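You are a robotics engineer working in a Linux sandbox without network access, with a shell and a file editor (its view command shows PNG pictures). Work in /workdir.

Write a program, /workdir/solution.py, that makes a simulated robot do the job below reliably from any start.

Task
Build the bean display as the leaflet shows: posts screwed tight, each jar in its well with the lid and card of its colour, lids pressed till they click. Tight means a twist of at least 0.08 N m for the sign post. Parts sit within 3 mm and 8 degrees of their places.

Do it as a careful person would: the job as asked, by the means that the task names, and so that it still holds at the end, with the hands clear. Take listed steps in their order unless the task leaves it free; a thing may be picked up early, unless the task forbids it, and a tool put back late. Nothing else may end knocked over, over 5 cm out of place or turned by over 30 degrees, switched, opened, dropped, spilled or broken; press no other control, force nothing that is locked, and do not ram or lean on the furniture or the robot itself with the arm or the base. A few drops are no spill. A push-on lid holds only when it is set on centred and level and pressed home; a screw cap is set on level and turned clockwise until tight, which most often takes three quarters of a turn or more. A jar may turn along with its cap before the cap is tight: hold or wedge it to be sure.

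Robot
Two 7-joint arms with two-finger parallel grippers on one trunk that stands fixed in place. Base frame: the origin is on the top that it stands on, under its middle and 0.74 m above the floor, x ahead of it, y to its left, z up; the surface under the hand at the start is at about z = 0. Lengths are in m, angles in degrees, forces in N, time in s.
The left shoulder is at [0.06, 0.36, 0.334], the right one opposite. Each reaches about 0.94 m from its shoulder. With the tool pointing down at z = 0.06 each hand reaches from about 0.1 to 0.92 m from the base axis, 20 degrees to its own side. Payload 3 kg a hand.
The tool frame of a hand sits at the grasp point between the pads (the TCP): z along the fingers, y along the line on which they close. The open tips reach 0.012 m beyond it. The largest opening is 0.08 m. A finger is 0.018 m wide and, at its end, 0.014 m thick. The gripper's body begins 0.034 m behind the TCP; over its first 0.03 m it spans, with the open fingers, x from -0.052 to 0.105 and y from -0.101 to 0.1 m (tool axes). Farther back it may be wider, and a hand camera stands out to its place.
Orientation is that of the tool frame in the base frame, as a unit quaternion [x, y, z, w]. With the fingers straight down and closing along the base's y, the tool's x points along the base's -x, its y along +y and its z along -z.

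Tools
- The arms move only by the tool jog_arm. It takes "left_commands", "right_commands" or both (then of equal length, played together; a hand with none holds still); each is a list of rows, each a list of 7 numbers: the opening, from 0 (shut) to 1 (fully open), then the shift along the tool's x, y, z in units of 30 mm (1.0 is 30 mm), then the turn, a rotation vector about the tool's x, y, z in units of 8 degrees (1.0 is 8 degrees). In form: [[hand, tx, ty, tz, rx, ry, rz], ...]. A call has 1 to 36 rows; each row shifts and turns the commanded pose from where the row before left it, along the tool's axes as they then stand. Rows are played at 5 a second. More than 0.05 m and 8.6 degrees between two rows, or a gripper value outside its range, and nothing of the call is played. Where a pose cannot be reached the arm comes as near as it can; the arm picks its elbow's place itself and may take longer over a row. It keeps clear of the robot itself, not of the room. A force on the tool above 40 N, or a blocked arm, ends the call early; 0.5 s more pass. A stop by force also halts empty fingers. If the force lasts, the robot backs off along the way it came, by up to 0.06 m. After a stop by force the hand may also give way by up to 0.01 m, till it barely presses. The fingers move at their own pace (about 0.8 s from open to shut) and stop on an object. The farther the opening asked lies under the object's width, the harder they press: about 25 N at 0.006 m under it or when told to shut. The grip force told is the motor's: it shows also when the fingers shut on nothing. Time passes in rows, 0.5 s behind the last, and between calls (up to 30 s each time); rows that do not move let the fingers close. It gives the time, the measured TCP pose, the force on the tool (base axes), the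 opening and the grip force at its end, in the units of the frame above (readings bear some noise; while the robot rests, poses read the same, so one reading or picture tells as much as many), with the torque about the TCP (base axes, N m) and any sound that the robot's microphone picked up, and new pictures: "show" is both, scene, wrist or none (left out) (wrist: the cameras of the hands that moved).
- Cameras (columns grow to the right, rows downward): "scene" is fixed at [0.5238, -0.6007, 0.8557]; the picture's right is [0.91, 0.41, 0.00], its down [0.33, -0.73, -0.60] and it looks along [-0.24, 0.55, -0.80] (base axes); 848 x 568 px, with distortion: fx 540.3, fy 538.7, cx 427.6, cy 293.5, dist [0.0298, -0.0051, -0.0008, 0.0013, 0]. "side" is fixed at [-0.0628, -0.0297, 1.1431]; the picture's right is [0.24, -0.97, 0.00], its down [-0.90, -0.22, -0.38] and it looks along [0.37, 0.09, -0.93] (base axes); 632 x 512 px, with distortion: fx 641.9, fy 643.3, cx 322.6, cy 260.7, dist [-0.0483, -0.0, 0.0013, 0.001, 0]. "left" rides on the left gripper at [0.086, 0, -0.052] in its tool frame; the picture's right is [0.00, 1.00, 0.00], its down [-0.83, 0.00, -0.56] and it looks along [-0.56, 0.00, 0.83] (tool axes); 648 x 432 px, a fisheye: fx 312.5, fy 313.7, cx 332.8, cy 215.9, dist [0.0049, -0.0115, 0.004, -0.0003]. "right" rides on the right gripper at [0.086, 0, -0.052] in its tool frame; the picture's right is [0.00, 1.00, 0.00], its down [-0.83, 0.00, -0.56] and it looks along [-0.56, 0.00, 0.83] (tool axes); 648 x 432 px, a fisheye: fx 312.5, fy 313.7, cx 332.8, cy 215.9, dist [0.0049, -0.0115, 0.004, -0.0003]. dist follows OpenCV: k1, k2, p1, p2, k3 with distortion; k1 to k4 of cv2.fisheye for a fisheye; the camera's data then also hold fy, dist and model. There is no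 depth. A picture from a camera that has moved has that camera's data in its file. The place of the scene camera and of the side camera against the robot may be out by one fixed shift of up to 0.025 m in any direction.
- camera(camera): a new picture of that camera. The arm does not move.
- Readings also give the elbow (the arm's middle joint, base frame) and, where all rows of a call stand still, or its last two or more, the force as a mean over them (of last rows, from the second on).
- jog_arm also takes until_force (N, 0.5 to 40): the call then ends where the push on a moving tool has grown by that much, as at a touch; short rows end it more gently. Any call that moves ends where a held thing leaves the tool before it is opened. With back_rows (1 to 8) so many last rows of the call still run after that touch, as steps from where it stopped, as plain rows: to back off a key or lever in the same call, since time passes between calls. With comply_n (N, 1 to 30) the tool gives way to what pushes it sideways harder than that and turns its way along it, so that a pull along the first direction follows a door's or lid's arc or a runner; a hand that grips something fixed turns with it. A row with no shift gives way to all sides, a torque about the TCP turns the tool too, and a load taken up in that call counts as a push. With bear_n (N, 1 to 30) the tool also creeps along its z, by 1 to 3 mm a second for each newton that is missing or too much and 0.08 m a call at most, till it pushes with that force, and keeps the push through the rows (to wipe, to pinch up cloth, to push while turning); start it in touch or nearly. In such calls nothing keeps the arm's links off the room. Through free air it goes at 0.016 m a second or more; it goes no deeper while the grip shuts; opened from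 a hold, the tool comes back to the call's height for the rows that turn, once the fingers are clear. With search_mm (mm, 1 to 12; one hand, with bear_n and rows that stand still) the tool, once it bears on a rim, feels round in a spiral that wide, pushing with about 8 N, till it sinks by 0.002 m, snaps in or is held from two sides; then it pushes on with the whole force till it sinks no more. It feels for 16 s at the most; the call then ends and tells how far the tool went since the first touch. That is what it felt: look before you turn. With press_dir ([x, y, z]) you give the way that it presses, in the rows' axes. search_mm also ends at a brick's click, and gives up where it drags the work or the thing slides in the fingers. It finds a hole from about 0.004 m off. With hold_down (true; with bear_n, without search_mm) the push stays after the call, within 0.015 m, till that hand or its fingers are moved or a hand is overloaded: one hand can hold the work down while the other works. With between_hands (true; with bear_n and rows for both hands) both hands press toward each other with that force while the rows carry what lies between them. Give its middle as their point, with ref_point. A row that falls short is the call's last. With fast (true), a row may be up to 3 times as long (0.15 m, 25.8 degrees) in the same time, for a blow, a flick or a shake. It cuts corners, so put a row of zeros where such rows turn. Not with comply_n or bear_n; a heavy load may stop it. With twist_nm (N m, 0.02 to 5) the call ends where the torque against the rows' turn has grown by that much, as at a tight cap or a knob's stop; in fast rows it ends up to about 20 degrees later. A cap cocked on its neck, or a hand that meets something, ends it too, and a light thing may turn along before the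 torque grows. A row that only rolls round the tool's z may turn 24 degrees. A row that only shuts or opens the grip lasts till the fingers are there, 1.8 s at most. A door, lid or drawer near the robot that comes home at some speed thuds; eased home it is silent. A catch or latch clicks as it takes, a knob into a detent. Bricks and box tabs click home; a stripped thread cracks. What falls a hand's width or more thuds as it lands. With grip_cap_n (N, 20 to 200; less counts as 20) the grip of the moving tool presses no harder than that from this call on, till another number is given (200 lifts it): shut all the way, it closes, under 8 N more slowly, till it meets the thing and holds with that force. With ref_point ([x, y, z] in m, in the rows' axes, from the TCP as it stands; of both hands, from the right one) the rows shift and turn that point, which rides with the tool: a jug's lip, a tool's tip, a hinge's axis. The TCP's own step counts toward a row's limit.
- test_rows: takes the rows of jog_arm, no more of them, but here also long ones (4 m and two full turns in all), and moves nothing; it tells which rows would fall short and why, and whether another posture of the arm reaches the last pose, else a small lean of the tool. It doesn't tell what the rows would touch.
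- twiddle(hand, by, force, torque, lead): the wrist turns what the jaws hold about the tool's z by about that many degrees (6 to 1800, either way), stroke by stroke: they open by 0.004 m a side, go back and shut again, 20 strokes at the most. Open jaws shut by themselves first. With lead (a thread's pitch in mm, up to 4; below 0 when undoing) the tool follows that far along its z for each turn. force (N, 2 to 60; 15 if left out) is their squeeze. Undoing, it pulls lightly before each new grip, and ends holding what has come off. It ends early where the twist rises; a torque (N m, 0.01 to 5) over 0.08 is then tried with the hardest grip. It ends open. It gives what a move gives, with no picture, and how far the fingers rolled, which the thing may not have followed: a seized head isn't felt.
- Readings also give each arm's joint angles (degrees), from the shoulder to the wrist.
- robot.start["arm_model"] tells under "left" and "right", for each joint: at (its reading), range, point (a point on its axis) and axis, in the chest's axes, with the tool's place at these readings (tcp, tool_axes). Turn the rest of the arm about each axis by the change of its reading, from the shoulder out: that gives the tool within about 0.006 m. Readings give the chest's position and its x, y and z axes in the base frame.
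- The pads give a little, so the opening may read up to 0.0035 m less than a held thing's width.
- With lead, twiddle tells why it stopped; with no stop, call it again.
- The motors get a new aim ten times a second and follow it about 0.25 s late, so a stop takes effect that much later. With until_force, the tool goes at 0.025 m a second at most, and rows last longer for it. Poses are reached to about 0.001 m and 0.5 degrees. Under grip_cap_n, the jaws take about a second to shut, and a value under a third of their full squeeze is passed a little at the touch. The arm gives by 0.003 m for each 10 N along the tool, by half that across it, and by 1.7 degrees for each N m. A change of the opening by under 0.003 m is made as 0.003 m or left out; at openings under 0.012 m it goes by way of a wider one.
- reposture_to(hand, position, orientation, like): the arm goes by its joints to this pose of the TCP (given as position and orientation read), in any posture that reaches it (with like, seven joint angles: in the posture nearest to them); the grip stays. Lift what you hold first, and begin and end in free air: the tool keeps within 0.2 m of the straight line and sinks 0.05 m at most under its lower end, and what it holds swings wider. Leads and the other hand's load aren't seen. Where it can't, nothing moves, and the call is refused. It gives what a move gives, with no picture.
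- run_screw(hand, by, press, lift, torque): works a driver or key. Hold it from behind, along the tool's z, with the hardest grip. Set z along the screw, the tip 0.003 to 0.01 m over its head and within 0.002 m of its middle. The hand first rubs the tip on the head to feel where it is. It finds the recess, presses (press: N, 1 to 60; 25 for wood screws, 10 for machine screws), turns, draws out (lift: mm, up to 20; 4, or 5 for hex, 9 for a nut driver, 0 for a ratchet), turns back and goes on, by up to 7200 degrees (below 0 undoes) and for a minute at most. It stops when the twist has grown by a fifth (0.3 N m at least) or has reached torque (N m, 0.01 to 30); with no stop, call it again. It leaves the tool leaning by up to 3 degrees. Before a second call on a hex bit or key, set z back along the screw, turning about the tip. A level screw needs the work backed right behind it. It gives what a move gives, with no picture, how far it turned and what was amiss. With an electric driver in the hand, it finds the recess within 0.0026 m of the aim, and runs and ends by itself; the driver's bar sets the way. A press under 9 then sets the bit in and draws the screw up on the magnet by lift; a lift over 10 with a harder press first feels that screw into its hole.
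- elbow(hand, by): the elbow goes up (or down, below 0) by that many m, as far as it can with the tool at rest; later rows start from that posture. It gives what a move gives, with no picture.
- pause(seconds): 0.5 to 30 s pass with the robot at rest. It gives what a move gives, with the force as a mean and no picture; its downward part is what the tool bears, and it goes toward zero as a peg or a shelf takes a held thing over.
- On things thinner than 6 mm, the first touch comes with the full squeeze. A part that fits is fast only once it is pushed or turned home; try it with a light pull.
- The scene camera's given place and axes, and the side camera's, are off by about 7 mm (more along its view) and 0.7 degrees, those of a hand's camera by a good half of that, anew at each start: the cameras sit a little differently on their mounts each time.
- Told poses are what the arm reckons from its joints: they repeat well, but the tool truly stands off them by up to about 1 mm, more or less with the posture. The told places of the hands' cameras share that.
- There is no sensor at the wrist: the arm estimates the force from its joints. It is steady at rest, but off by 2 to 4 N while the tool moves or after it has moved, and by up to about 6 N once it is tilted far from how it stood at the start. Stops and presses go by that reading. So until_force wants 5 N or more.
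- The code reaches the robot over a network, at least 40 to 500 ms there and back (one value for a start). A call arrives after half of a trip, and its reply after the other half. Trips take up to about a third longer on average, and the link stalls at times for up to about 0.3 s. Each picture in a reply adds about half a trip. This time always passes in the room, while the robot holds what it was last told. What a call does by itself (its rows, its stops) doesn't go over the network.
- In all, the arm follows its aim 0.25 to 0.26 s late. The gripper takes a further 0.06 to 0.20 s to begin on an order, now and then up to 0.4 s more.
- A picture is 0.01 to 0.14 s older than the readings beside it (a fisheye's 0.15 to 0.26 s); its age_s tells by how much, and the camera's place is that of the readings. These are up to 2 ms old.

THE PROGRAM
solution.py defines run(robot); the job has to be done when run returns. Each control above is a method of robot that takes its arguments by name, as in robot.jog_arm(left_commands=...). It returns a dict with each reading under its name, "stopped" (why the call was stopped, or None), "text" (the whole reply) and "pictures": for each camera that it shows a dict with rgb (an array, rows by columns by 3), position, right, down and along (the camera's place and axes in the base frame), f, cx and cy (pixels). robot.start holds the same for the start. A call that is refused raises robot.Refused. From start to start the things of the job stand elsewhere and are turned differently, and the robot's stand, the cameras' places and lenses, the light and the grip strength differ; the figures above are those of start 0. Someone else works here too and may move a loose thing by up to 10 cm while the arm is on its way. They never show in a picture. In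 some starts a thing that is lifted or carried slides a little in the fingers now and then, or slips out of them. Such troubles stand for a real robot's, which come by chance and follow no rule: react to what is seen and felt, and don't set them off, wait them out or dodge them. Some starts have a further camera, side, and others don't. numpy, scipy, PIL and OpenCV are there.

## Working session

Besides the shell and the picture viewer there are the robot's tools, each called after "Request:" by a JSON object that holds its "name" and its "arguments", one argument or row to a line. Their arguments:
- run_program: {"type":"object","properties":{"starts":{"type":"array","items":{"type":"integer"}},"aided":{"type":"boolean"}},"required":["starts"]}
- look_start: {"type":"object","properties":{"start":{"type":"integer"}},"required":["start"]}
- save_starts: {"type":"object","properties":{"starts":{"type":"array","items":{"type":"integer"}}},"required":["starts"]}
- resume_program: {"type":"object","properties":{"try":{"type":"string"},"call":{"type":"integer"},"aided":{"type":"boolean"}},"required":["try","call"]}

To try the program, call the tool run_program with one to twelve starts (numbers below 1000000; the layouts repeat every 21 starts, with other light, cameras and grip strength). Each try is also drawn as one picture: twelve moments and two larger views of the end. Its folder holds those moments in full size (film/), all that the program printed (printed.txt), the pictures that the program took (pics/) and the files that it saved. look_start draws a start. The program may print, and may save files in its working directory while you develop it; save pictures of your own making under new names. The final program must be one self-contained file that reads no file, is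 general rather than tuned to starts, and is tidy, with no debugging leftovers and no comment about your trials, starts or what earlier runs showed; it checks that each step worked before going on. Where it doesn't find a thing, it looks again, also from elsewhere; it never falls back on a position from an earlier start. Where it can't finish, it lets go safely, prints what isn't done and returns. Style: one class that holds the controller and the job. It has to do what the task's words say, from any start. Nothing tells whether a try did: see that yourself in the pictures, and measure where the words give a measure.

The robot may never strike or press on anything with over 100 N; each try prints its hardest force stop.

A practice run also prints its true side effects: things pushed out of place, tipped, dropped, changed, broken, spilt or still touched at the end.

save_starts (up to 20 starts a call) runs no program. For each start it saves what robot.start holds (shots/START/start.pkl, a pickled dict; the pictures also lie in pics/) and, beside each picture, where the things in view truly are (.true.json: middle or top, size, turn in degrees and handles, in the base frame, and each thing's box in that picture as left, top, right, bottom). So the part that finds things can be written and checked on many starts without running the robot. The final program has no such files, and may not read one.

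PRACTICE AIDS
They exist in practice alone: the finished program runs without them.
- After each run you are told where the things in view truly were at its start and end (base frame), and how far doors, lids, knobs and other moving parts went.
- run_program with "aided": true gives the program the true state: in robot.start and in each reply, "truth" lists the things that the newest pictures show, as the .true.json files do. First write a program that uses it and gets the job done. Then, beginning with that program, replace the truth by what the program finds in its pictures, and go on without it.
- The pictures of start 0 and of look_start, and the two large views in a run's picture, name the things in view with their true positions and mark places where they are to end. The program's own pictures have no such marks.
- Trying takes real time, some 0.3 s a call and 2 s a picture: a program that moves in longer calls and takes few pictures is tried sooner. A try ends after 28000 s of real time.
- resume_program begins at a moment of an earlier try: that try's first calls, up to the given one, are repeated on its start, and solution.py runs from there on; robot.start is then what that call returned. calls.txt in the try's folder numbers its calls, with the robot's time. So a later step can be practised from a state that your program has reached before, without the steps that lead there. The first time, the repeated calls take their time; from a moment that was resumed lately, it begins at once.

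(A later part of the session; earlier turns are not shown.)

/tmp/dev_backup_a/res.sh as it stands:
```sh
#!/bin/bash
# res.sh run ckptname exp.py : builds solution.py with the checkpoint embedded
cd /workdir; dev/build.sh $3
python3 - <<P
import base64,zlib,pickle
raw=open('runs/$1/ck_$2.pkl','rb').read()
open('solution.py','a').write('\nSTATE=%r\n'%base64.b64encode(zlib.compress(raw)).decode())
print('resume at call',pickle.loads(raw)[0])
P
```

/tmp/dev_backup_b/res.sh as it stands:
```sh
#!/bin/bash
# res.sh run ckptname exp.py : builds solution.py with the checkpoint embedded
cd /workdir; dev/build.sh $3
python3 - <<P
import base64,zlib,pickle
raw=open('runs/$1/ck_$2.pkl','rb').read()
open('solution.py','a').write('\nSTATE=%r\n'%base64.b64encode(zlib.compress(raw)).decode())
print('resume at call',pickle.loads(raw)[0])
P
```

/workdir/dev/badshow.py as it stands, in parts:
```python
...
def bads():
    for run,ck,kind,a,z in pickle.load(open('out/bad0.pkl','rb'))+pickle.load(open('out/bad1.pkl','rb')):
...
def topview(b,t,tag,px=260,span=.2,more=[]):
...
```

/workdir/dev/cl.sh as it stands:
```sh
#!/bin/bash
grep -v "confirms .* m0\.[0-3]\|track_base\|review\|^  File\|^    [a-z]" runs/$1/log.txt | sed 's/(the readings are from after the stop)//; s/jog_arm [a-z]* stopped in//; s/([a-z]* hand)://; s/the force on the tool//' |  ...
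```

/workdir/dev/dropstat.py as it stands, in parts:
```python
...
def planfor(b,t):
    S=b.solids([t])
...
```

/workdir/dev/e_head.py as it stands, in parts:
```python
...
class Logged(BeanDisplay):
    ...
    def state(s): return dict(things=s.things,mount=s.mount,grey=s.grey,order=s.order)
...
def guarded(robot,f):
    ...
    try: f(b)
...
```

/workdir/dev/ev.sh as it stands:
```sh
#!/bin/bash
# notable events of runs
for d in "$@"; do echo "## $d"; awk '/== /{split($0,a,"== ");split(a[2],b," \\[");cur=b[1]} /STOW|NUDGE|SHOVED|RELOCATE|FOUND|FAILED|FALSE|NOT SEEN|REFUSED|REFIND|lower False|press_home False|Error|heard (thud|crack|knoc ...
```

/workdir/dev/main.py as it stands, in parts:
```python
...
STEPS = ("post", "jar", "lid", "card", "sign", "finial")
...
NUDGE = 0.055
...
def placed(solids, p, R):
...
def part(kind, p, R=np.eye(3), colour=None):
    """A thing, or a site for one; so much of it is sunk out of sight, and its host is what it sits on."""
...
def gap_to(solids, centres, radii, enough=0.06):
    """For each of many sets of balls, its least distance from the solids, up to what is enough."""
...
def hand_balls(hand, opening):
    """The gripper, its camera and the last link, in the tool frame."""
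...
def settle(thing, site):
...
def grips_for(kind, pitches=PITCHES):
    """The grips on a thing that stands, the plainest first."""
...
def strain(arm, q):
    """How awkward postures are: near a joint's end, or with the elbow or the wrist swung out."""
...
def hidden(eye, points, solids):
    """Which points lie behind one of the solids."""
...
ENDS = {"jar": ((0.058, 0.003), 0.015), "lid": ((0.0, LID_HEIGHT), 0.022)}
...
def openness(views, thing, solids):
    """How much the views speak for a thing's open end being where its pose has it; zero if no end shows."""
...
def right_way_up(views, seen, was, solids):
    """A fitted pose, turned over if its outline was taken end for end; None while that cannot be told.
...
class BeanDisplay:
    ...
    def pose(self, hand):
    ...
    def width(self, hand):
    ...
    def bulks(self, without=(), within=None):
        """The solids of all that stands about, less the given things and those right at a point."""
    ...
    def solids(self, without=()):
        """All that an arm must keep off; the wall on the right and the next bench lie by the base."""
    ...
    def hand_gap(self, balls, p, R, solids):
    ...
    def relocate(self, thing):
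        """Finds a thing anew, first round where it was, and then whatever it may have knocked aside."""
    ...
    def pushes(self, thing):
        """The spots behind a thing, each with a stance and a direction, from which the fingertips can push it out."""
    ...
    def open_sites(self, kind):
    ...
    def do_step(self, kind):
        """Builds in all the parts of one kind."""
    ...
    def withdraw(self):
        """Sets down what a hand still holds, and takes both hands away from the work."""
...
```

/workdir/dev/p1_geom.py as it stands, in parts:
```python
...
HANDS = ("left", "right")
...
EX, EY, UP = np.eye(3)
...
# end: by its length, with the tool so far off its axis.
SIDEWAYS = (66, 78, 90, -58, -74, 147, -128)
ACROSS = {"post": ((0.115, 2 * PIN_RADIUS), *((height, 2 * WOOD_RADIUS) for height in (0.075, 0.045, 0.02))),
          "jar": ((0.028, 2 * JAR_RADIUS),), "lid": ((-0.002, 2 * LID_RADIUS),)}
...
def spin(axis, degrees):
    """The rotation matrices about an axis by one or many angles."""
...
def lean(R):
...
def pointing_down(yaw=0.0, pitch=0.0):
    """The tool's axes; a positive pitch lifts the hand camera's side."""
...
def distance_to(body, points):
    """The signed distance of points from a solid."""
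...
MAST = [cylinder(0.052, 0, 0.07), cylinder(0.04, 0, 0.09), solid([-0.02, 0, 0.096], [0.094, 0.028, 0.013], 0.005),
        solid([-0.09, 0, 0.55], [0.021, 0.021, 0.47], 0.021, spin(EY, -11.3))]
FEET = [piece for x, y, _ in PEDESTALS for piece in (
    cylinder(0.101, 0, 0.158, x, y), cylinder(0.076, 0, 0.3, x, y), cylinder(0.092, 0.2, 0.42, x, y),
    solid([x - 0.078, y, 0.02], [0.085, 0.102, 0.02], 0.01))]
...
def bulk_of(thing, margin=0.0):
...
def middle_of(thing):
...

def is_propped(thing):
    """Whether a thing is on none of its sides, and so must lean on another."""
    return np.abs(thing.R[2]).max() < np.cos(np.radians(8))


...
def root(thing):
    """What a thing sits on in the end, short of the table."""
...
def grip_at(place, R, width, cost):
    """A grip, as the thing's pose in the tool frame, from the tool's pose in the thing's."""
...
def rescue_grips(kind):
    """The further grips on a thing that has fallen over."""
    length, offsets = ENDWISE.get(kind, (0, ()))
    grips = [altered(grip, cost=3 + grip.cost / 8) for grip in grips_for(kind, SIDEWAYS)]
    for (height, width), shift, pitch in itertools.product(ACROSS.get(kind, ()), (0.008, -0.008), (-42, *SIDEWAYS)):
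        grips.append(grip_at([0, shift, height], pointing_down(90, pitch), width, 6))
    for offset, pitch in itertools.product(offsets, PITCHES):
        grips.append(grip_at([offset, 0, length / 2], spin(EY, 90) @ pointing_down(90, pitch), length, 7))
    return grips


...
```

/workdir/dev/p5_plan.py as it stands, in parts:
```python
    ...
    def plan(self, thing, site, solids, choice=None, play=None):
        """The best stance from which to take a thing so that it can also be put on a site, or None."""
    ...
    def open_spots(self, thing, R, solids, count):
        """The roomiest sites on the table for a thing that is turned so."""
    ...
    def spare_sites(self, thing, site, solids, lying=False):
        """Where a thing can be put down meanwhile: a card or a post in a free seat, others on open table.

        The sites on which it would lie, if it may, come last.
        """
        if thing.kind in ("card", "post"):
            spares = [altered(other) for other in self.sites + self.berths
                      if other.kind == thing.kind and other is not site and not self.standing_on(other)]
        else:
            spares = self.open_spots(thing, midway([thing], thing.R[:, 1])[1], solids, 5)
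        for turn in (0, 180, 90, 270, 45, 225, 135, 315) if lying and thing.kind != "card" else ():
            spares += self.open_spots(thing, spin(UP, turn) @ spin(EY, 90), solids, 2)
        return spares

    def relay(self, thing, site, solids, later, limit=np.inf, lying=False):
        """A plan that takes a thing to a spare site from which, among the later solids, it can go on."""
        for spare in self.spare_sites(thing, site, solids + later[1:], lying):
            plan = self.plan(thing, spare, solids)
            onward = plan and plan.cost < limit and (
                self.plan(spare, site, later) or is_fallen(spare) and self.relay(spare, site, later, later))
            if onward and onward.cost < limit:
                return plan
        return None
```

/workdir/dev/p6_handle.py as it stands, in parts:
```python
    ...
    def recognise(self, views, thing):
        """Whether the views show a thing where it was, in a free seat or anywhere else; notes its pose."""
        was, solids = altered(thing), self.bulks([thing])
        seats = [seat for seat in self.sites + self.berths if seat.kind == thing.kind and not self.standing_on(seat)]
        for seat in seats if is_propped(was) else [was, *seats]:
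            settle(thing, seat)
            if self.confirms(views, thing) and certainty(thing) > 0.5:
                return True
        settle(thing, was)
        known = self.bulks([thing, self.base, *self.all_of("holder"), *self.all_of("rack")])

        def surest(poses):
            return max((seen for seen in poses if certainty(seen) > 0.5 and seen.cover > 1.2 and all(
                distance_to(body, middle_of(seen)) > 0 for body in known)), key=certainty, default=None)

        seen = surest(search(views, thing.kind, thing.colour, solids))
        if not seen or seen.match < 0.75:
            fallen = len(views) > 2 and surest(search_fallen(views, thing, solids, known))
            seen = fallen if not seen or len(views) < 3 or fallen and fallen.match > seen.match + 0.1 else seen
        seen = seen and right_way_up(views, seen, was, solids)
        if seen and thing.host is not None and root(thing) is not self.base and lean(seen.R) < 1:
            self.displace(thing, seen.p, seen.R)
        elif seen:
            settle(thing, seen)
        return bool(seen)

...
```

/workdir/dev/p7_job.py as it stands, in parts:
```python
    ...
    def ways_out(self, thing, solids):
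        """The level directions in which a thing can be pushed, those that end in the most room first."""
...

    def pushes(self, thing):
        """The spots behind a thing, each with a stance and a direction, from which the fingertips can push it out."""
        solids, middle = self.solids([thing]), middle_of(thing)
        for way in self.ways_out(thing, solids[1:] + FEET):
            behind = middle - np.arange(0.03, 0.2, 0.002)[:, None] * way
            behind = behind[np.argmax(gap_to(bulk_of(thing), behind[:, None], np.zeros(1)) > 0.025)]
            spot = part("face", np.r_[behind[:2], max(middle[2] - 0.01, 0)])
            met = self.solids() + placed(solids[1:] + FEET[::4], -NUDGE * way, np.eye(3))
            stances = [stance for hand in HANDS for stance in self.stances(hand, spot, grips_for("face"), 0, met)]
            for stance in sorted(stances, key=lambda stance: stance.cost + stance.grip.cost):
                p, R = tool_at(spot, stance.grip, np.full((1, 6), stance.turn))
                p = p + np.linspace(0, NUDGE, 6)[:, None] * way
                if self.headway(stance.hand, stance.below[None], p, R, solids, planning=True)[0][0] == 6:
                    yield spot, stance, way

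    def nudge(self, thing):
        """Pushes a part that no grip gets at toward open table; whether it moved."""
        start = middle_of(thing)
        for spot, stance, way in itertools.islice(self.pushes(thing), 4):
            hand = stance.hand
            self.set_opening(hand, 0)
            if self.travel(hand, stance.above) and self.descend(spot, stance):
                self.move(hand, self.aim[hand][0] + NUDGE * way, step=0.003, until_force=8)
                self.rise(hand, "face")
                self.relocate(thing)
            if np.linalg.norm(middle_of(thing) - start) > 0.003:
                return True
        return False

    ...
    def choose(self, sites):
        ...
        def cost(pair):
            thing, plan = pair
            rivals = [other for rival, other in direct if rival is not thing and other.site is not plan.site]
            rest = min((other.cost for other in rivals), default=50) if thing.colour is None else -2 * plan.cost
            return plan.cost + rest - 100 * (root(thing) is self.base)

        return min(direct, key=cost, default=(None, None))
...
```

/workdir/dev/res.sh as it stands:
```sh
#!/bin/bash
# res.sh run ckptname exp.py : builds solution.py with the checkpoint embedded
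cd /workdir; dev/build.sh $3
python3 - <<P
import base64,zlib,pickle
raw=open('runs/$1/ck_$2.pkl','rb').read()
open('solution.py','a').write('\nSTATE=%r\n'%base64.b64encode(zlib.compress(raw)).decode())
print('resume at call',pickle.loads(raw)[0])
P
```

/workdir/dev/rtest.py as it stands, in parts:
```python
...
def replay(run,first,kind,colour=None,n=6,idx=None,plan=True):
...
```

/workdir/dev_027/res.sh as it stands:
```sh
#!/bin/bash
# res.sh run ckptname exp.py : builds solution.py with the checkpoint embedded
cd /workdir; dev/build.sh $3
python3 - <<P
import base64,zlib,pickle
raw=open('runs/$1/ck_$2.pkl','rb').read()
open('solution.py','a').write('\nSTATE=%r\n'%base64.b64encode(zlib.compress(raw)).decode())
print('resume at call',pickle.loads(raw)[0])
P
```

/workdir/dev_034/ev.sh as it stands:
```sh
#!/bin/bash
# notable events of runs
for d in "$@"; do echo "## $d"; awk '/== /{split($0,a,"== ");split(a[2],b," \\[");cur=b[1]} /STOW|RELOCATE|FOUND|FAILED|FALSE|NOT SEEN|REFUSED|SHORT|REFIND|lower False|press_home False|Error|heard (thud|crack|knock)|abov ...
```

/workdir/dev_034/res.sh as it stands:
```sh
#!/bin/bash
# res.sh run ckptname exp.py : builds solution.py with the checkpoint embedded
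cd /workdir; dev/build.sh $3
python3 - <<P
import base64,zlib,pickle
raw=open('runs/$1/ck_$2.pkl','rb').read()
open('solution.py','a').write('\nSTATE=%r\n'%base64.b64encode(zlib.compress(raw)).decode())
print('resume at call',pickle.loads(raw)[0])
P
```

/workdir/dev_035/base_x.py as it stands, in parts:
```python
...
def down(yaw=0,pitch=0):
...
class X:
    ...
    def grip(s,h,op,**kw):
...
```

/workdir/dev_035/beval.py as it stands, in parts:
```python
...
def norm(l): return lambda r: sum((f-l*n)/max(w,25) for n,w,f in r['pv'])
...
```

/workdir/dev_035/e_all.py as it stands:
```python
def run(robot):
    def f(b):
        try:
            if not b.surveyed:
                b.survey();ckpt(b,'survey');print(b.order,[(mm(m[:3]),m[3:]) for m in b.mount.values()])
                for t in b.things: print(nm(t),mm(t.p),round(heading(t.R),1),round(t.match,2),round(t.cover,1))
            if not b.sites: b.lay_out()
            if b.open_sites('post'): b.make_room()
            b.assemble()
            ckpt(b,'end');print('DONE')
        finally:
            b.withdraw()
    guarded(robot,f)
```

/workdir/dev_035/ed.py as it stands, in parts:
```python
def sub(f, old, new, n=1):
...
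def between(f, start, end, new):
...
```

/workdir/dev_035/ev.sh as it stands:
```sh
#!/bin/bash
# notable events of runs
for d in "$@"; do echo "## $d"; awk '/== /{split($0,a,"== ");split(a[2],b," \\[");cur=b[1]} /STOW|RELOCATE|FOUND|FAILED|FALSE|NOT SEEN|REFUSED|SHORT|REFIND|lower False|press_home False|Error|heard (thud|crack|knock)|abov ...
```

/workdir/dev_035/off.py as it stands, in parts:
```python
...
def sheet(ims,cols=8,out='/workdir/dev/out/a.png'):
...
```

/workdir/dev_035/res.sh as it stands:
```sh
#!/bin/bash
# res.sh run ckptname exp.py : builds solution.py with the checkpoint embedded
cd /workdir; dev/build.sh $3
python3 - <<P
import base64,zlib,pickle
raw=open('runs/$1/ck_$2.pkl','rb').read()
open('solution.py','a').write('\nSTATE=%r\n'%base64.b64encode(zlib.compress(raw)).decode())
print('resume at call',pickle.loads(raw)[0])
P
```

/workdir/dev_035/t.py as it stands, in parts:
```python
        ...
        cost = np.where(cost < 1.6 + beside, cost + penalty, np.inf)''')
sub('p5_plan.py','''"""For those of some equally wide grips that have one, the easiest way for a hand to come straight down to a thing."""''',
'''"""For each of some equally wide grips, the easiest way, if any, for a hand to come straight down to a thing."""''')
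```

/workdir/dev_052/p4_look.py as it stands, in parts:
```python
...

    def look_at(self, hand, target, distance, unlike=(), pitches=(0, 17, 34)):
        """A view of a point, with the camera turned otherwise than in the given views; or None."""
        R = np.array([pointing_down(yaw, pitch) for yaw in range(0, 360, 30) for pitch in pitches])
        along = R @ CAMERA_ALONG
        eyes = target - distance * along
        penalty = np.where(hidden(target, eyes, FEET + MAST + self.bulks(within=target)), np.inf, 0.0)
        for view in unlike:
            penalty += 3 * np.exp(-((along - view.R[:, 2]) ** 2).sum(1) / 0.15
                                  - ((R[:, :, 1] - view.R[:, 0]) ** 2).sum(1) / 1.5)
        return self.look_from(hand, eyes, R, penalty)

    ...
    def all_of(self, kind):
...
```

View /workdir/dev/out/a.png

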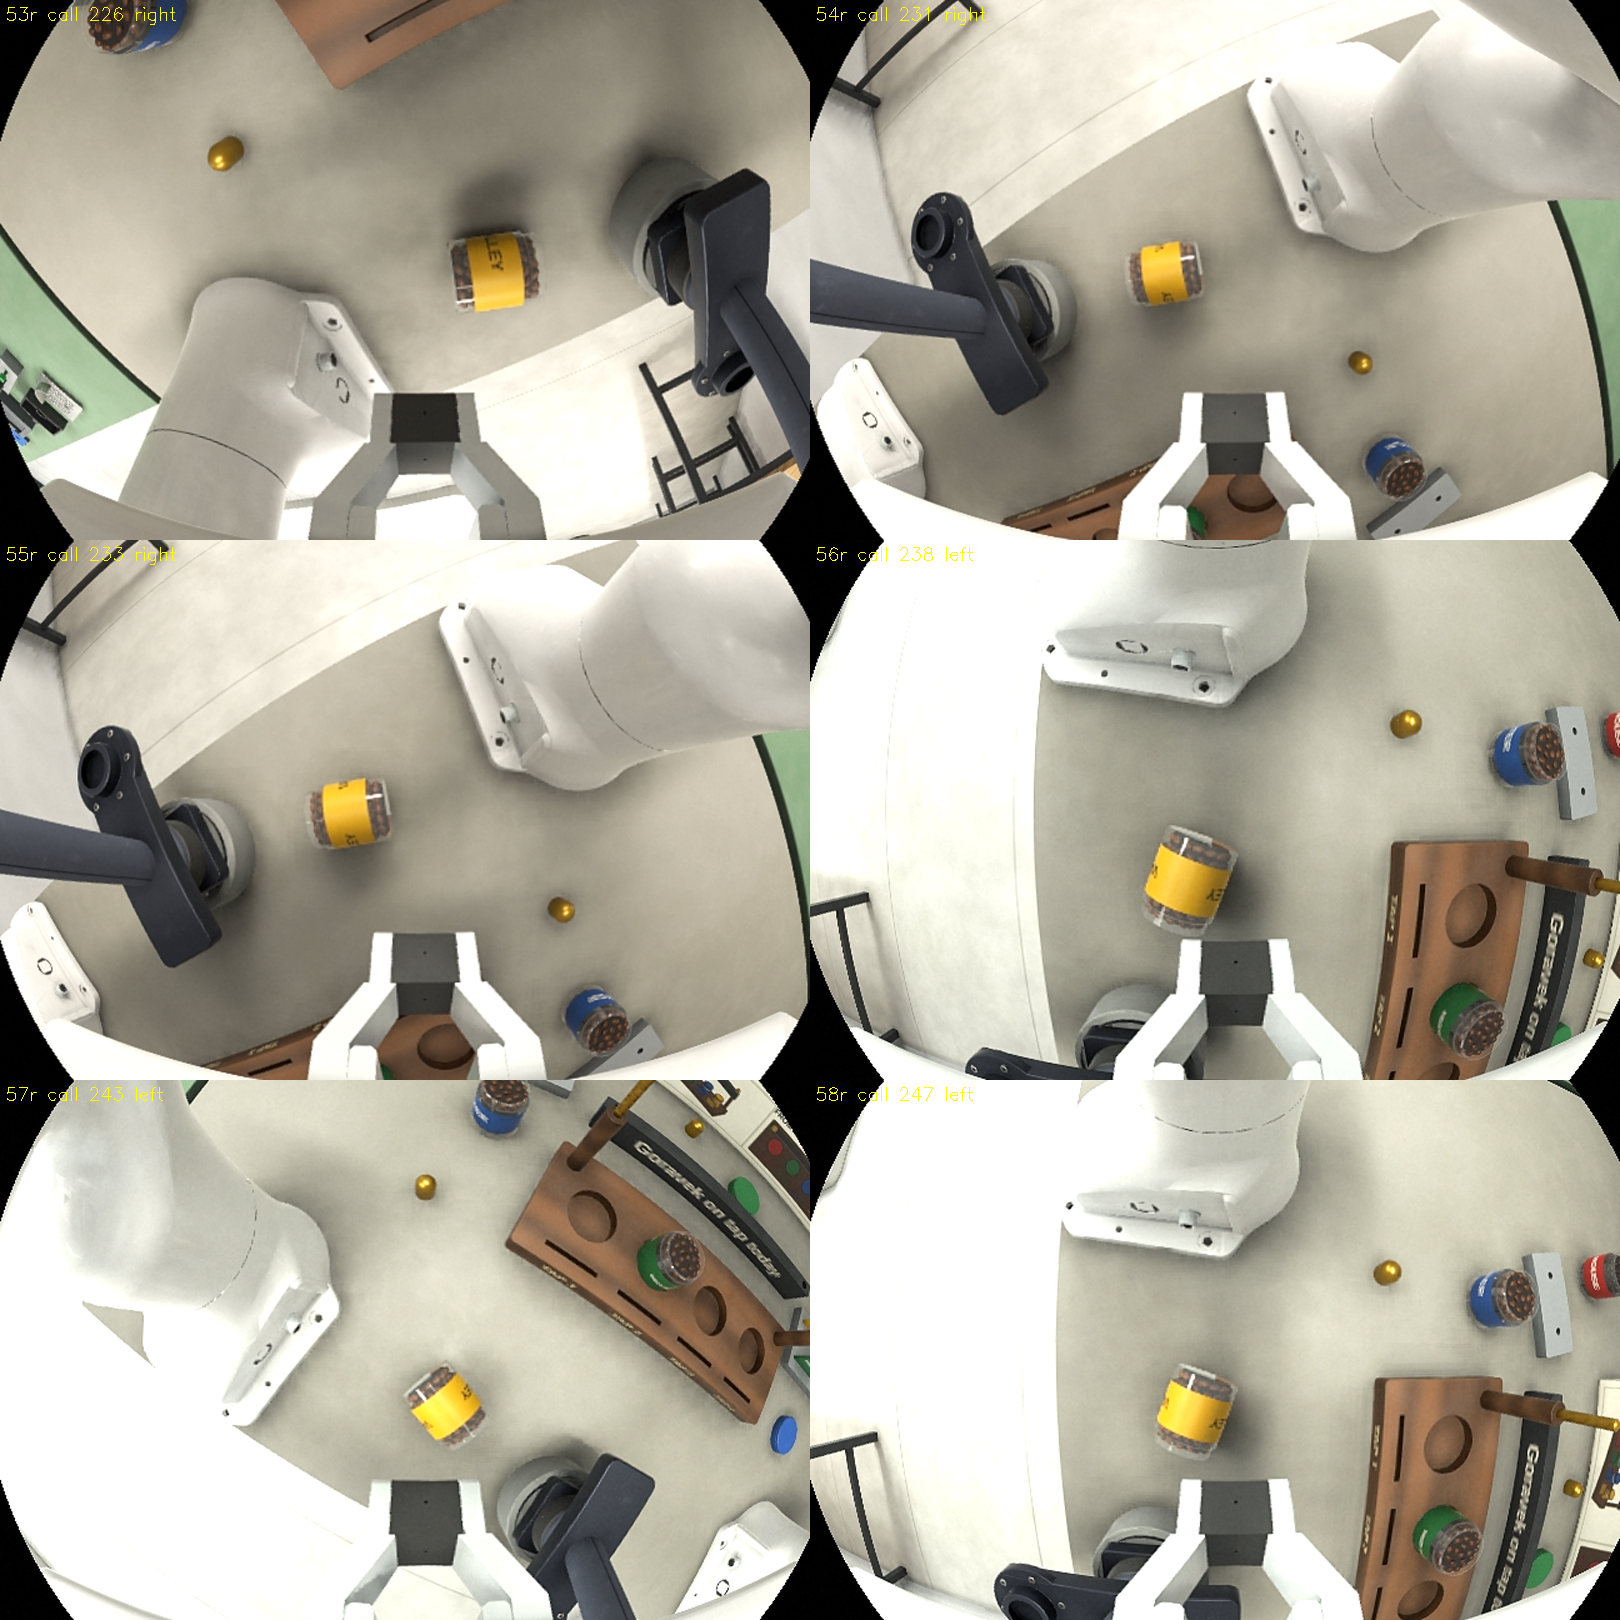

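```bash
cd /workdir/dev; sed -n 466,480p p2_vision.py; grep -n "^ENDS\|^UNEVEN" -B2 -A2 p2_vision.py; sed -n 144,150p p1_geom.py; sed -n 135,182p p4_look.py; python3 - <<'E'
from rcases import *
replay('056_start76',53,'jar','yellow')
E
```

```text
def right_way_up(views, seen, was, solids):
    """A fitted pose, turned over if its outline was taken end for end; None while that cannot be told.

    A sign topples away from where it was, and a card that leans mostly has its top up.
    """
    if seen.kind in ENDS:
        vote = openness(views, seen, solids)
    elif seen.kind == "card":
        vote = lettering(views, seen, solids) + round(2 * seen.R[2, 2])
    elif seen.kind == "sign" and is_fallen(seen):
        vote = seen.R[:2, 2] @ (middle_of(seen) - was.p)[:2] + 1e-9
    else:
        vote = 1
    return seen if vote > 0 else centred_at(seen, middle_of(seen), seen.R @ spin(EY, 180)) if vote else None
329-         "post": ("brass", 0.148, 3e-5, 9e-4, HOLDER_TOP), "disc": ("own", DISC_HEIGHT, 1e-4, 9e-4, DISC_HEIGHT)}
330-# The kinds with one open end: the heights of that and of the other end, and the radius of what shows there.
331:ENDS = {"jar": ((0.058, 0.003), 0.015), "lid": ((0.0, LID_HEIGHT), 0.022)}
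332-# From the middle outward, an open end's brightness varies by more than this share.
333:UNEVEN = 0.14
334-
335-
    """The level direction in which a thing's top points."""
    return heading(R[:, ::-1])


def pointing_down(yaw=0.0, pitch=0.0):
    """The tool's axes; a positive pitch lifts the hand camera's side."""
    return spin(UP, yaw) @ np.diag([-1.0, 1.0, -1.0]) @ spin(EY, pitch)

    def sweep(self):
        """Closer views of the table, spot by spot."""
        for x, y in ((0.47, -0.1), (0.1, 0.15), (0.1, -0.15), (0.35, -0.33), (0.35, 0.33), (0.5, 0.25),
                     (0.15, 0.42), (0.15, -0.42), (0.5, -0.4), (0.5, 0.45)):
            target = np.array([x, self.base.p[1] + y, 0.03])
            views = [self.look_at(hand, target, 0.34, pitches=(5, 17)) for hand in HANDS]
            yield [view for view in views if view]

    def survey(self):
        """Finds the base, calibrates both cameras, finds all the parts and reads the leaflet."""
        for hand in HANDS:
            p = self.aim[hand][0]
            self.move(hand, np.array([min(p[0], 0.5), p[1], max(p[2], 0.33)]), step=0.04)
        views = [self.find_base()]
        poses = [self.survey_side(hand, views) for hand in reversed(HANDS)]
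        self.base.p = np.mean([p for p, _ in poses], 0)
        self.base.R = spin(UP, np.mean([heading(R) for _, R in poses]))
        found, further = [], self.sweep()
        missing = self.identify(views, WANTED, found)
        while missing and (more := next(further, None)) is not None:
            views += more
            missing = self.identify(views, missing, found)
        if missing:
            raise RuntimeError("not found: " + ", ".join(f"{colour or 'a'} {kind}" for kind, colour, _ in missing))
        self.things += [thing for thing in found if thing.kind != "disc"]
        self.read_leaflet([thing for thing in found if thing.kind == "disc"])
        posts, cards = self.all_of("post"), self.all_of("card")
        for kind, contents, lengthwise in (("holder", posts, posts[0].p - posts[1].p),
                                           ("rack", cards, sum(card.R[:, 1] for card in cards))):
            self.things.append(part(kind, *midway(contents, lengthwise)))
            for thing in contents:
                thing.host = self.things[-1]
                self.berths.append(altered(thing))
        self.table = table_from(find_table_edge(views))
        self.surveyed = True

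    def read_leaflet(self, discs):
        """Takes the colours' order, from left to right, and the leaflet's own place from its view from above."""
        discs = sorted(discs, key=lambda disc: -disc.p[1])
        if any(abs(np.linalg.norm(a.p - b.p) - DISC_PITCH) > 0.005 for a, b in zip(discs, discs[1:])):
            raise RuntimeError("the leaflet could not be read")
        self.order = [disc.colour for disc in discs]
        p, R = midway(discs, discs[0].p - discs[-1].p)
        self.things.append(part("leaflet", p - R @ DISCS_AT, R))

    def all_of(self, kind):
        return [thing for thing in self.things if thing.kind == kind]
056_start76 2 False 0s 
   votes [0.0, 0.0, 0.0]
056_start76 3 False 2s 
   votes [0.0, 0.0, 0.0, 0.0]
056_start76 4 False 2s 
   votes [0.0, 0.0, 0.0, 0.0, 0.0]
056_start76 5 False 2s 
   votes [0.0, 0.0, 0.0, 0.0, 0.0, 0.0]
056_start76 6 False 3s 
```

```bash
cd /workdir/dev; python3 - <<'E'
from ed import *
sub('p4_look.py','''    def look_at(self, hand, target, distance, unlike=(), pitches=(0, 17, 34)):
        """A view of a point, with the camera turned otherwise than in the given views; or None."""''','''    def look_at(self, hand, target, distance, unlike=(), pitches=(0, 17, 34), axis=UP):
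        """A view of a point, roughly along an axis, with the camera turned otherwise than in some views; or None."""''')
sub('p4_look.py','''        penalty = np.where(hidden(target, eyes, FEET + MAST + self.bulks(within=target)), np.inf, 0.0)
''','''        unfit = hidden(target, eyes, FEET + MAST + self.bulks(within=target)) | (np.abs(along @ axis) < 0.6)
        penalty = np.where(unfit, np.inf, 0.0)
''')
sub('p6_handle.py','''        seen = seen and right_way_up(views, seen, was, solids)
''','''        if seen and seen.kind in ENDS and not openness(views, seen, solids):
            ends = (self.look_at(hand, middle_of(seen), 0.24, (), (-25, -10, 80), seen.R[:, 2]) for hand in HANDS)
            views = [*views, *filter(None, ends)]
        seen = seen and right_way_up(views, seen, was, solids)
''')
sub('p1_geom.py','SIDEWAYS = (66, 78, 90, -58, -74, 147, -128)','SIDEWAYS = (66, 78, 90, -58, -74, 147, -128, 180)')
sub('p1_geom.py','''    for (height, width), shift, pitch in itertools.product(ACROSS.get(kind, ()), (0.008, -0.008), (-42, *SIDEWAYS)):
        grips.append(grip_at([0, shift, height], pointing_down(90, pitch), width, 6))''','''    for (height, width), pitch in itertools.product(ACROSS.get(kind, ()), (-42, *SIDEWAYS)):
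        grips += [grip_at([0, shift, height], pointing_down(90, pitch), width, 6)
                  for shift in ((0.008, -0.008) if pitch < 180 else (0,))]''')
sub('p1_geom.py','''def is_propped(thing):''','''def is_overturned(thing):
    return lean(thing.R) > 155


def is_propped(thing):''')
sub('p5_plan.py','''        return spares

''','''        return spares + (self.open_spots(thing, spin(EY, 180), solids, 3) if lying and is_overturned(thing) else [])

''')
sub('p5_plan.py','''The sites on which it would lie, if it may, come last.''','''The sites on which it would lie, if it may, come last: on its side, and then still upside down.''')
sub('p5_plan.py','''            if onward and onward.cost < limit:''','''            if onward and onward.cost < limit or plan and is_overturned(spare):''')
sub('p7_job.py','''            return plan.cost + rest - 100 * (root(thing) is self.base)
''','''            in_the_way = distance_to(bulk_of(self.base)[0], middle_of(thing) * [1, 1, 0]) < 0.01
            return plan.cost + rest - 100 * in_the_way
''')
E
cd ..; dev/build.sh dev/e_all.py; cd dev; cat > n2.py <<'E'
from nsim import *
def real():
    for run,ck,k,p in (('056_start67',502,'finial',[.311,-.355]),('056_start72',489,'lid',[.44,.04]),('056_start75',118,'post',[.41,-.02]),('056_start79',548,'finial',[.49,-.278])):
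        b=state(run,ck);yield run[-2:],b,min(b.all_of(k),key=lambda t:np.linalg.norm(middle_of(t)[:2]-p))
if __name__=='__main__':
  ims=[]
  for name,b,t in real():
    ims.append(topview(b,t,f'{name} {bool(planfor(b,t))} ways {len(b.ways_out(t,b.solids([t])[1:]+FEET))}'))
  sheet(ims,4)
  print([(name,bool(planfor(b,t))) for name,b,t in bads() if t.kind=='lid'])
E
timeout 550 python3 n2.py
```

```text
[('114/382', True), ('116/280', True), ('116/348', True), ('118/280', False), ('120/255', True), ('122/235', False), ('122/270', True), ('122/300', True), ('124/288', True), ('126/350', False), ('128/273', False), ('128/338', True), ('130/340', True), ('113/266', True), ('113/301', True), ('113/334', True), ('117/331', True), ('117/365', True), ('119/335', True), ('121/335', True), ('123/260', True), ('127/58', True), ('127/340', True), ('129/411', True), ('131/527', True), ('131/589', True)]
```

View /workdir/dev/out/a.png

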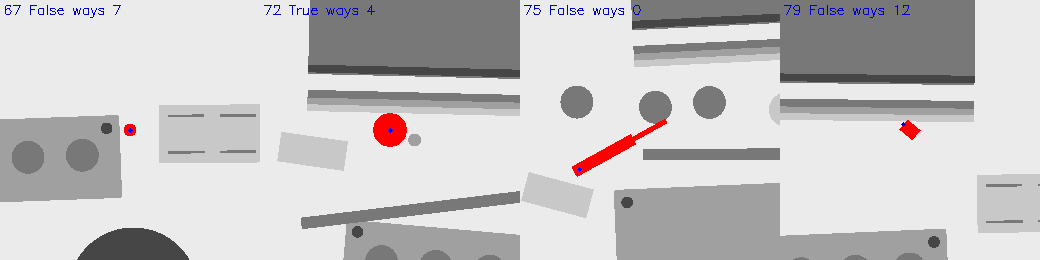

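```bash
cd /workdir/dev; cat > n3.py <<'E'
from n2 import *
for name,b,t in itertools.chain(real(),bads()):
    if t.kind=='post':
        for o in b.all_of('post'):
            if o is not t and root(o) is not b.base:
                s=max(b.open_sites('post'),key=lambda s:np.linalg.norm(s.p-t.p));settle(o,s);s.thing=o
        if planfor(b,t): print(name,'ok once the other is in');continue
        res=[]
        for o in list(b.things):
            if o.kind in STEPS and o.host is None and o is not t and distance_to(bulk_of(o)[0],t.p+.07*t.R[:,2])<.17:
                keep=b.things;b.things=[u for u in keep if u is not o]
                if planfor(b,t): res.append(o.kind)
                b.things=keep
        print(name,'without',res,'nudge',next(b.pushes(t),None) is not None,flush=True)
    if name=='79':
        old=b.headway
        def hw(hand,q,p,R,solids,planning):
            r=old(hand,q,p,R,solids,planning);print('   ',hand,r[0],q[0].round(),strain(b.arms[hand],q),b.hand_gap(hand_balls(hand,.016),p[0],R[0],solids[1:])*1000);return r
        b.headway=hw;print(79,next(b.pushes(t),None) is not None,[w.round(1)[:2] for w in b.ways_out(t,b.solids([t])[1:]+FEET)])
E
timeout 560 python3 n3.py
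```

```text
75 without [] nudge False
    right [0] [ 25.  30.  -6. 135. 115.  -2. -96.] [1.11] [1.16 1.27 1.38 1.49 1.6  1.71]
79 False [array([-0.9,  0.5]), array([-0.7,  0.7]), array([-1. ,  0.3]), array([-1.,  0.]), array([-0.5,  0.9]), array([-1. , -0.3]), array([-0.3,  1. ]), array([-0.9, -0.5]), array([-0.7, -0.7]), array([0., 1.]), array([-0.5, -0.9]), array([-0.3, -1. ])]
114/72 without ['sign'] nudge True
118/52 ok once the other is in
126/53 without ['jar'] nudge True
115/66 ok once the other is in
121/68 without [] nudge False
125/54 without ['finial'] nudge False
127/120 without [] nudge False
129/117 without [] nudge False
```

```bash
cd /workdir/dev; python3 - <<'E'
from ed import *
between('p7_job.py','    def pushes(self, thing):','    def nudge(self, thing):','''    def pushes(self, thing):
        """The spots behind a thing, each with a stance and a direction, from which the fingertips can push it out."""
        others, middle = self.solids([thing])[1:] + FEET[::4], middle_of(thing)
        for way in self.ways_out(thing, others):
            behind = middle - np.arange(0.03, 0.2, 0.002)[:, None] * way
            behind = behind[np.argmax(gap_to(bulk_of(thing), behind[:, None], np.zeros(1)) > 0.025)]
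            spot = part("face", np.r_[behind[:2], max(middle[2] - 0.01, 0)])
            met = [body for share in (0.5, 1) for body in placed(others, -share * NUDGE * way, np.eye(3))]
            stances = [stance for hand in HANDS
                       for stance in self.stances(hand, spot, grips_for("face"), 0, self.solids() + met)]
            if stances:
                yield spot, min(stances, key=lambda stance: stance.cost + stance.grip.cost), way

''')
sub('n3.py',"    if t.kind=='post':","    if 0:")
E
cd ..; dev/build.sh dev/e_all.py; cd dev; sed -i 's/itertools.chain(real(),bads())/real()/' n3.py; python3 n3.py | cut -c1-30;  timeout 500 python3 nsim.py 0 > out/s0.txt 2>&1 & timeout 500 python3 nsim.py 1 > out/s1.txt 2>&1; wait; cat out/s0.txt out/s1.txt | sort -k2 | tr '\n' ';'; grep -n "ckpt 212" ../runs/056_start76/log.txt | cut -c1-60
```

```text
79 True [array([-0.9,  0.5]), 
112/596 finial 90 STUCK 1 2s;124/546 finial 90 STUCK 1 4s;129/622 finial 90 STUCK 2 6s;128/525 finial 90 no 5 47s;116/54 finial 90 ok 1 1s;113/557 finial 90 ok 1 3s;126/557 finial 90 ok 1 4s;123/571 finial 90 ok 1 7s;127/618 finial 90 ok 2 8s;116/649 finial 90 ok 3 10s;119/616 finial 90 ok 4 16s;130/126 jar 90 STUCK 1 1s;113/180 jar 90 ok 1 12s;125 jar 90 ok 1 7s;118/280 lid 0 STUCK 1 1s;128/273 lid 180 STUCK 1 1s;122/300 lid 180 ok 1 12s;126/350 lid 180 ok 1 12s;113/266 lid 180 ok 1 13s;127/340 lid 180 ok 1 13s;130/340 lid 180 ok 1 14s;131/589 lid 180 ok 1 15s;123/260 lid 180 ok 1 5s;122/270 lid 180 ok 1 7s;116/280 lid 180 ok 3 30s;121/68 post 90 STUCK 1 0s;125/54 post 90 STUCK 1 0s;127/120 post 90 STUCK 2 3s;114/72 post 90 ok 1 1s;118/52 post 90 ok 1 1s;129/117 post 90 ok 1 1s;115/66 post 90 ok 1 2s;126/53 post 90 ok 2 6s;125:-- ckpt 212 == yellow jar [ 66.3 187.5   0. ] -> [ 259.3
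```

```bash
cd /workdir; cat > dev/re.sh <<'E'
#!/bin/bash
# re.sh RUN CKPT KIND [COLOUR to relocate first]
cd /workdir; cat > dev/exp.py <<P
def run(robot):
    def f(b):
        try:
            b.readings.update(robot.start);b.aim={h:b.pose(h) for h in HANDS};b.opening={h:b.width(h) for h in HANDS};b.trail={h:[] for h in HANDS};b.watcher=None;b.drops={}
            for t in b.all_of('$3'):
                if t.colour=='$4': b.relocate(t)
            b.do_step('$3');print('DONE')
        finally:
            b.withdraw()
    guarded(robot,f)
P
dev/res.sh $1 $2 dev/exp.py
E
chmod +x dev/re.sh; dev/re.sh 056_start76 212 jar yellow
```

```text
resume at call 212
```

Request:
{"name": "resume_program", "arguments": {
  "try": "056_start76",
  "call": 226
}}

```text
start 76: the program ran to its end; ended at 1094 s after 204 calls; force stops 0; side effects: none; picture: runs/057_start76/film.png
truly, at the start (base frame, m): house blend jar middle [0.509, 0.275, 0.031], turned -98.0 degrees; house blend card middle [0.31, -0.359, 0.028], turned -90.0 degrees; highland coffee jar middle [0.089, -0.038, 0.031], turned 169.0 degrees; highland coffee card middle [0.31, -0.279, 0.028], turned -90.0 degrees; filter coffee jar middle [0.319, 0.236, 0.031], turned -143.0 degrees; filter coffee card middle [0.366, -0.359, 0.028], turned -90.0 degrees; valley coffee jar middle [0.066, 0.187, 0.031], turned -122.0 degrees; valley coffee card middle [0.366, -0.279, 0.028], turned -90.0 degrees; brass finial middle [0.485, 0.022, 0.013], turned 95.0 degrees; brass finial middle [0.206, 0.257, 0.013], turned 137.0 degrees; header sign middle [0.387, -0.034, 0.023], turned -91.0 degrees; jar lid middle [0.491, -0.339, 0.008], turned -136.0 degrees; jar lid middle [0.451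, -0.082, 0.008], turned -129.0 degrees; jar lid middle [0.217, -0.303, 0.008], turned -55.0 degrees; jar lid middle [0.277, -0.502, 0.008], turned -155.0 degrees; sign post middle [0.41, 0.268, 0.09], turned -81.0 degrees
truly, at the end (base frame, m): house blend jar middle [0.262, 0.106, 0.045], turned 51.0 degrees; house blend card middle [0.31, -0.359, 0.028], turned -90.0 degrees; highland coffee jar middle [0.261, 0.021, 0.045], turned -68.0 degrees; highland coffee card middle [0.31, -0.279, 0.028], turned -90.0 degrees; filter coffee jar middle [0.26, -0.062, 0.045], turned -159.0 degrees; filter coffee card middle [0.366, -0.359, 0.028], turned -90.0 degrees; valley coffee jar middle [0.259, -0.147, 0.045], turned -12.0 degrees; valley coffee card middle [0.366, -0.279, 0.028], turned -90.0 degrees; brass finial middle [0.485, 0.022, 0.013], turned 95.0 degrees; brass finial middle [0.206, 0.257, 0.013], turned 137.0 degrees; header sign middle [0.387, -0.034, 0.023], turned -91.0 degrees; jar lid middle [0.491, -0.339, 0.008], turned -136.0 degrees; jar lid middle [0.451, -0.082, 0.008], turned -129.0 degrees; jar lid middle [0.217, -0.303, 0.008], turned -55.0 degrees; jar lid middle [0.277, -0.502, 0.008], turned -155.0 degrees; sign post middle [0.298, -0.186, 0.1], turned -121.0 degrees
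44 pics; 416 calls; cpu 92 clock 1093.8 MB 188
```

```bash
cd /workdir; dev/ev.sh 057_start76 | grep -v "(True,)\|REFUSED"; grep "==\|DONE" runs/057_start76/log.txt | cut -c1-130; dev/re.sh 056_start72 489 lid
```

```text
## 057_start76
:   RELOCATE yellow jar
:   FOUND [-14.5 -16.7  25.4] lean 90.0 0.0
-- ckpt 291 == yellow jar [ 51.8 170.8  25.4] -> [269.  379.3  25.4] left pitch -74 grip [ 0.  0. 43.] cost 8.2 t=834 cpu=68
-- ckpt 321 == yellow jar [269.  379.3  25.4] -> [ 258.8 -145.6   14.3] left pitch 66 grip [ 0.  0. 49.] cost 7.0 t=908 cpu=80
-- ckpt 350 == red jar [509. 275.   0.] -> [261.3 105.6  14.3] right pitch 0 grip [ 0.  0. 43.] cost 1.5 t=967 cpu=85
-- ckpt 385 == blue jar [319.2 236.    0. ] -> [259.8 -63.   14.3] right pitch 0 grip [ 0.  0. 43.] cost 0.7 t=1032 cpu=89
DONE
resume at call 489
```

Request:
{"name": "resume_program", "arguments": {
  "try": "056_start72",
  "call": 489
}}

```text
start 72: the program ran to its end; ended at 1764 s after 251 calls; force stops 2, the hardest at 40 N; side effects: none; picture: runs/058_start72/film.png
truly, at the start (base frame, m): house blend jar middle [0.219, 0.355, 0.031], turned -33.0 degrees; house blend card middle [0.273, -0.391, 0.028], turned -92.0 degrees; highland coffee jar middle [0.011, 0.098, 0.031], turned 72.0 degrees; highland coffee card middle [0.275, -0.311, 0.028], turned -92.0 degrees; filter coffee jar middle [0.341, 0.333, 0.031], turned 79.0 degrees; filter coffee card middle [0.329, -0.393, 0.028], turned -92.0 degrees; valley coffee jar middle [0.171, 0.253, 0.031], turned -70.0 degrees; valley coffee card middle [0.331, -0.313, 0.028], turned -92.0 degrees; brass finial middle [0.425, 0.002, 0.013], turned -94.0 degrees; brass finial middle [0.088, 0.195, 0.013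], turned -36.0 degrees; header sign middle [0.318, -0.002, 0.023], turned -83.0 degrees; jar lid middle [0.195, -0.502, 0.008], turned -76.0 degrees; jar lid middle [0.411, -0.187, 0.008], turned -103.0 degrees; jar lid middle [0.297, -0.514, 0.008], turned 100.0 degrees; jar lid middle [0.503, -0.333, 0.008], turned 117.0 degrees; sign post middle [0.412, 0.189, 0.09], turned -98.0 degrees
truly, at the end (base frame, m): house blend jar middle [0.237, 0.053, 0.045], turned -129.0 degrees; house blend card middle [0.273, -0.391, 0.028], turned -92.0 degrees; highland coffee jar middle [0.231, -0.031, 0.045], turned 55.0 degrees; highland coffee card middle [0.275, -0.311, 0.028], turned -92.0 degrees; filter coffee jar middle [0.222, -0.115, 0.045], turned 148.0 degrees; filter coffee card middle [0.329, -0.393, 0.028], turned -92.0 degrees; valley coffee jar middle [0.217, -0.198, 0.045], turned 56.0 degrees; valley coffee card middle [0.331, -0.313, 0.028], turned -92.0 degrees; brass finial middle [0.425, 0.002, 0.013], turned -94.0 degrees; brass finial middle [0.088, 0.195, 0.013], turned -36.0 degrees; header sign middle [0.323, -0.001, 0.023], turned -85.0 degrees; jar lid middle [0.385, -0.141, 0.008], turned -62.0 degrees; jar lid middle [0.409, -0.188, 0.008], turned -99.0 degrees; jar lid middle [0.222, -0.115, 0.074], turned -174.0 degrees; jar lid middle [0.217, -0.198, 0.074], turned -105.0 degrees; sign post middle [0.252, -0.241, 0.1], turned -151.0 degrees
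RuntimeError: no way was found to seat each lid
63 pics; 740 calls; cpu 179 clock 1763.7 MB 161
```

```bash
cd /workdir; dev/cl.sh 058_start72 | grep -v "{'clock\|(True,)" | cut -c1-170 | head -90
```

```text
-- ckpt 489 == red lid [440.5  39.8  15. ] -> [ 480.  -392.3   15. ] right pitch 0 grip [ 0.  0. -2.] cost 8.9 t=1143 cpu=8
   RELOCATE red lid
   FOUND [ -55.  -181.9    0. ] lean 180.0 0.0
   CARRY_OUT FAILED
-- ckpt 506 == red lid [ 385.5 -142.1   15. ] -> [ 480.  -392.3   15. ] right pitch 0 grip [ 0.  0. -2.] cost 6.7 t=1179 cpu=17
   RELOCATE red lid
      #7 confirms red lid m0.43 c2.00 d[0.3 0.5 0. ] r[0. 0. 0.]
      #8 confirms red lid m0.43 c3.00 d[-0.   0.4  0. ] r[0. 0. 0.]
   FOUND [-0.  -0.2  0. ] lean 180.0 0.03
   CARRY_OUT FAILED
-- ckpt 524 == red lid [ 385.5 -142.3   15. ] -> [ 480.  -392.3   15. ] right pitch 0 grip [ 0.  0. -2.] cost 6.9 t=1220 cpu=29
      #10 confirms red lid m0.42 c1.76 d[0.4 0.9 0. ] r[0. 0. 0.]
   RELOCATE red lid
      #12 confirms red lid m0.43 c2.00 d[0.4 0.5 0. ] r[0. 0. 0.]
   FOUND [0.3 0.2 0. ] lean 180.0 0.02
   CARRY_OUT FAILED
-- ckpt 541 == red lid [ 385.8 -142.1   15. ] -> [ 480.  -392.3   15. ] right pitch 0 grip [ 0.  0. -2.] cost 6.7 t=1264 cpu=41
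      #14 confirms red lid m0.42 c1.76 d[-0.1  0.6  0. ] r[0. 0. 0.]
   RELOCATE red lid
      #16 confirms red lid m0.41 c2.00 d[-0.2  0.6  0. ] r[0. 0. 0.]
   FOUND [-0.3 -0.1  0. ] lean 180.0 0.02
   CARRY_OUT FAILED
-- ckpt 559 == red lid [ 385.5 -142.2   15. ] -> [ 480.  -392.3   15. ] right pitch 0 grip [ 0.  0. -2.] cost 6.9 t=1309 cpu=57
      #19 confirms red lid m0.44 c1.76 d[0.1 0.6 0. ] r[0. 0. 0.]
   RELOCATE red lid
      #21 confirms red lid m0.43 c2.00 d[0.5 0.4 0. ] r[0. 0. 0.]
   FOUND [ 0.3 -0.1  0. ] lean 180.0 0.03
   CARRY_OUT FAILED
-- ckpt 576 == red lid [ 385.8 -142.3   15. ] -> [ 480.  -392.3   15. ] right pitch 0 grip [ 0.  0. -2.] cost 6.7 t=1356 cpu=69
   RELOCATE red lid
      #25 confirms red lid m0.45 c2.00 d[0.6 0.6 0. ] r[0. 0. 0.]
   FOUND [-0.1  0.2  0. ] lean 180.0 0.02
   CARRY_OUT FAILED
-- ckpt 592 == red lid [ 385.7 -142.1   15. ] -> [ 480.  -392.3   15. ] right pitch 0 grip [ 0.  0. -2.] cost 6.7 t=1398 cpu=83
   RELOCATE red lid
      #29 confirms red lid m0.45 c2.00 d[-0.1  0.9  0. ] r[0. 0. 0.]
      #30 confirms red lid m0.44 c3.00 d[-0.5  0.8  0. ] r[0. 0. 0.]
   FOUND [-0.4  0.2  0. ] lean 180.0 0.01
   CARRY_OUT FAILED
-- ckpt 610 == red lid [ 385.3 -141.9   15. ] -> [ 480.  -392.3   15. ] right pitch 0 grip [ 0.  0. -2.] cost 6.9 t=1443 cpu=98
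   RELOCATE red lid
      #34 confirms red lid m0.42 c2.00 d[0.5 0.8 0. ] r[0. 0. 0.]
   FOUND [ 0.5 -0.4  0. ] lean 180.0 0.02
   CARRY_OUT FAILED
-- ckpt 627 == red lid [ 385.7 -142.3   15. ] -> [ 480.  -392.3   15. ] right pitch 0 grip [ 0.  0. -2.] cost 6.7 t=1488 cpu=110
      #36 confirms red lid m0.46 c1.76 d[0.2 0.7 0. ] r[0. 0. 0.]
   [637]  row 7   passed its limit at 40 N  [ 386.5 -141.5   27.5] [-0.1  1.7 -0.2]
   RELOCATE red lid
      #38 confirms red lid m0.43 c2.00 d[-0.2  0.1  0. ] r[0. 0. 0.]
   FOUND [-0.3 -0.8  0. ] lean 180.0 0.04
   CARRY_OUT FAILED
-- ckpt 646 == red lid [ 385.7 -142.3   15. ] -> [ 480.  -392.3   15. ] right pitch 0 grip [ 0.  0. -2.] cost 7.1 t=1536 cpu=122
   RELOCATE red lid
      #43 confirms red lid m0.45 c3.00 d[-0.4  0.7  0. ] r[0. 0. 0.]
   FOUND [-0.4 -0.3  0. ] lean 180.0 0.0
   CARRY_OUT FAILED
-- ckpt 666 == red lid [ 385.3 -142.6   15. ] -> [ 480.  -392.3   15. ] right pitch 0 grip [ 0.  0. -2.] cost 7.3 t=1581 cpu=133
      #44 confirms red lid m0.41 c1.00 d[-1.1  1.7  0. ] r[0. 0. 0.]
   RELOCATE red lid
      #47 confirms red lid m0.47 c2.00 d[-0.8  0.9  0. ] r[0. 0. 0.]
   FOUND [-1.   0.7  0. ] lean 180.0 0.0
   CARRY_OUT FAILED
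-- ckpt 683 == red lid [ 384.3 -141.9   15. ] -> [ 480.  -392.3   15. ] right pitch 0 grip [ 0.  0. -2.] cost 7.1 t=1622 cpu=144
   RELOCATE red lid
      #52 confirms red lid m0.43 c3.00 d[1.2 0.3 0. ] r[0. 0. 0.]
   FOUND [ 1.3 -0.3  0. ] lean 180.0 0.0
   CARRY_OUT FAILED
-- ckpt 701 == red lid [ 385.6 -142.2   15. ] -> [ 480.  -392.3   15. ] right pitch 0 grip [ 0.  0. -2.] cost 7.3 t=1663 cpu=158
      #53 confirms red lid m0.42 c1.00 d[-1.   1.1  0. ] r[0. 0. 0.]
      #54 confirms red lid m0.40 c2.00 d[-1.   0.8  0. ] r[0. 0. 0.]
   RELOCATE red lid
      #57 confirms red lid m0.43 c3.00 d[-0.4  1.   0. ] r[0. 0. 0.]
   FOUND [-0.3 -0.1  0. ] lean 180.0 0.0
   CARRY_OUT FAILED
-- ckpt 720 == red lid [ 385.3 -142.3   15. ] -> [ 480.  -392.3   15. ] right pitch 0 grip [ 0.  0. -2.] cost 7.3 t=1709 cpu=174
      #58 confirms red lid m0.40 c1.00 d[-0.6  1.1  0. ] r[0. 0. 0.]
      #59 confirms red lid m0.42 c2.00 d[-0.4  0.5  0. ] r[0. 0. 0.]
   RELOCATE red lid
      #62 confirms red lid m0.42 c3.00 d[-0.   0.9  0. ] r[0. 0. 0.]
   FOUND [ 0.1 -0.4  0. ] lean 180.0 0.0
   CARRY_OUT FAILED
Traceback (most recent call last):
RuntimeError: no way was found to seat each lid
```

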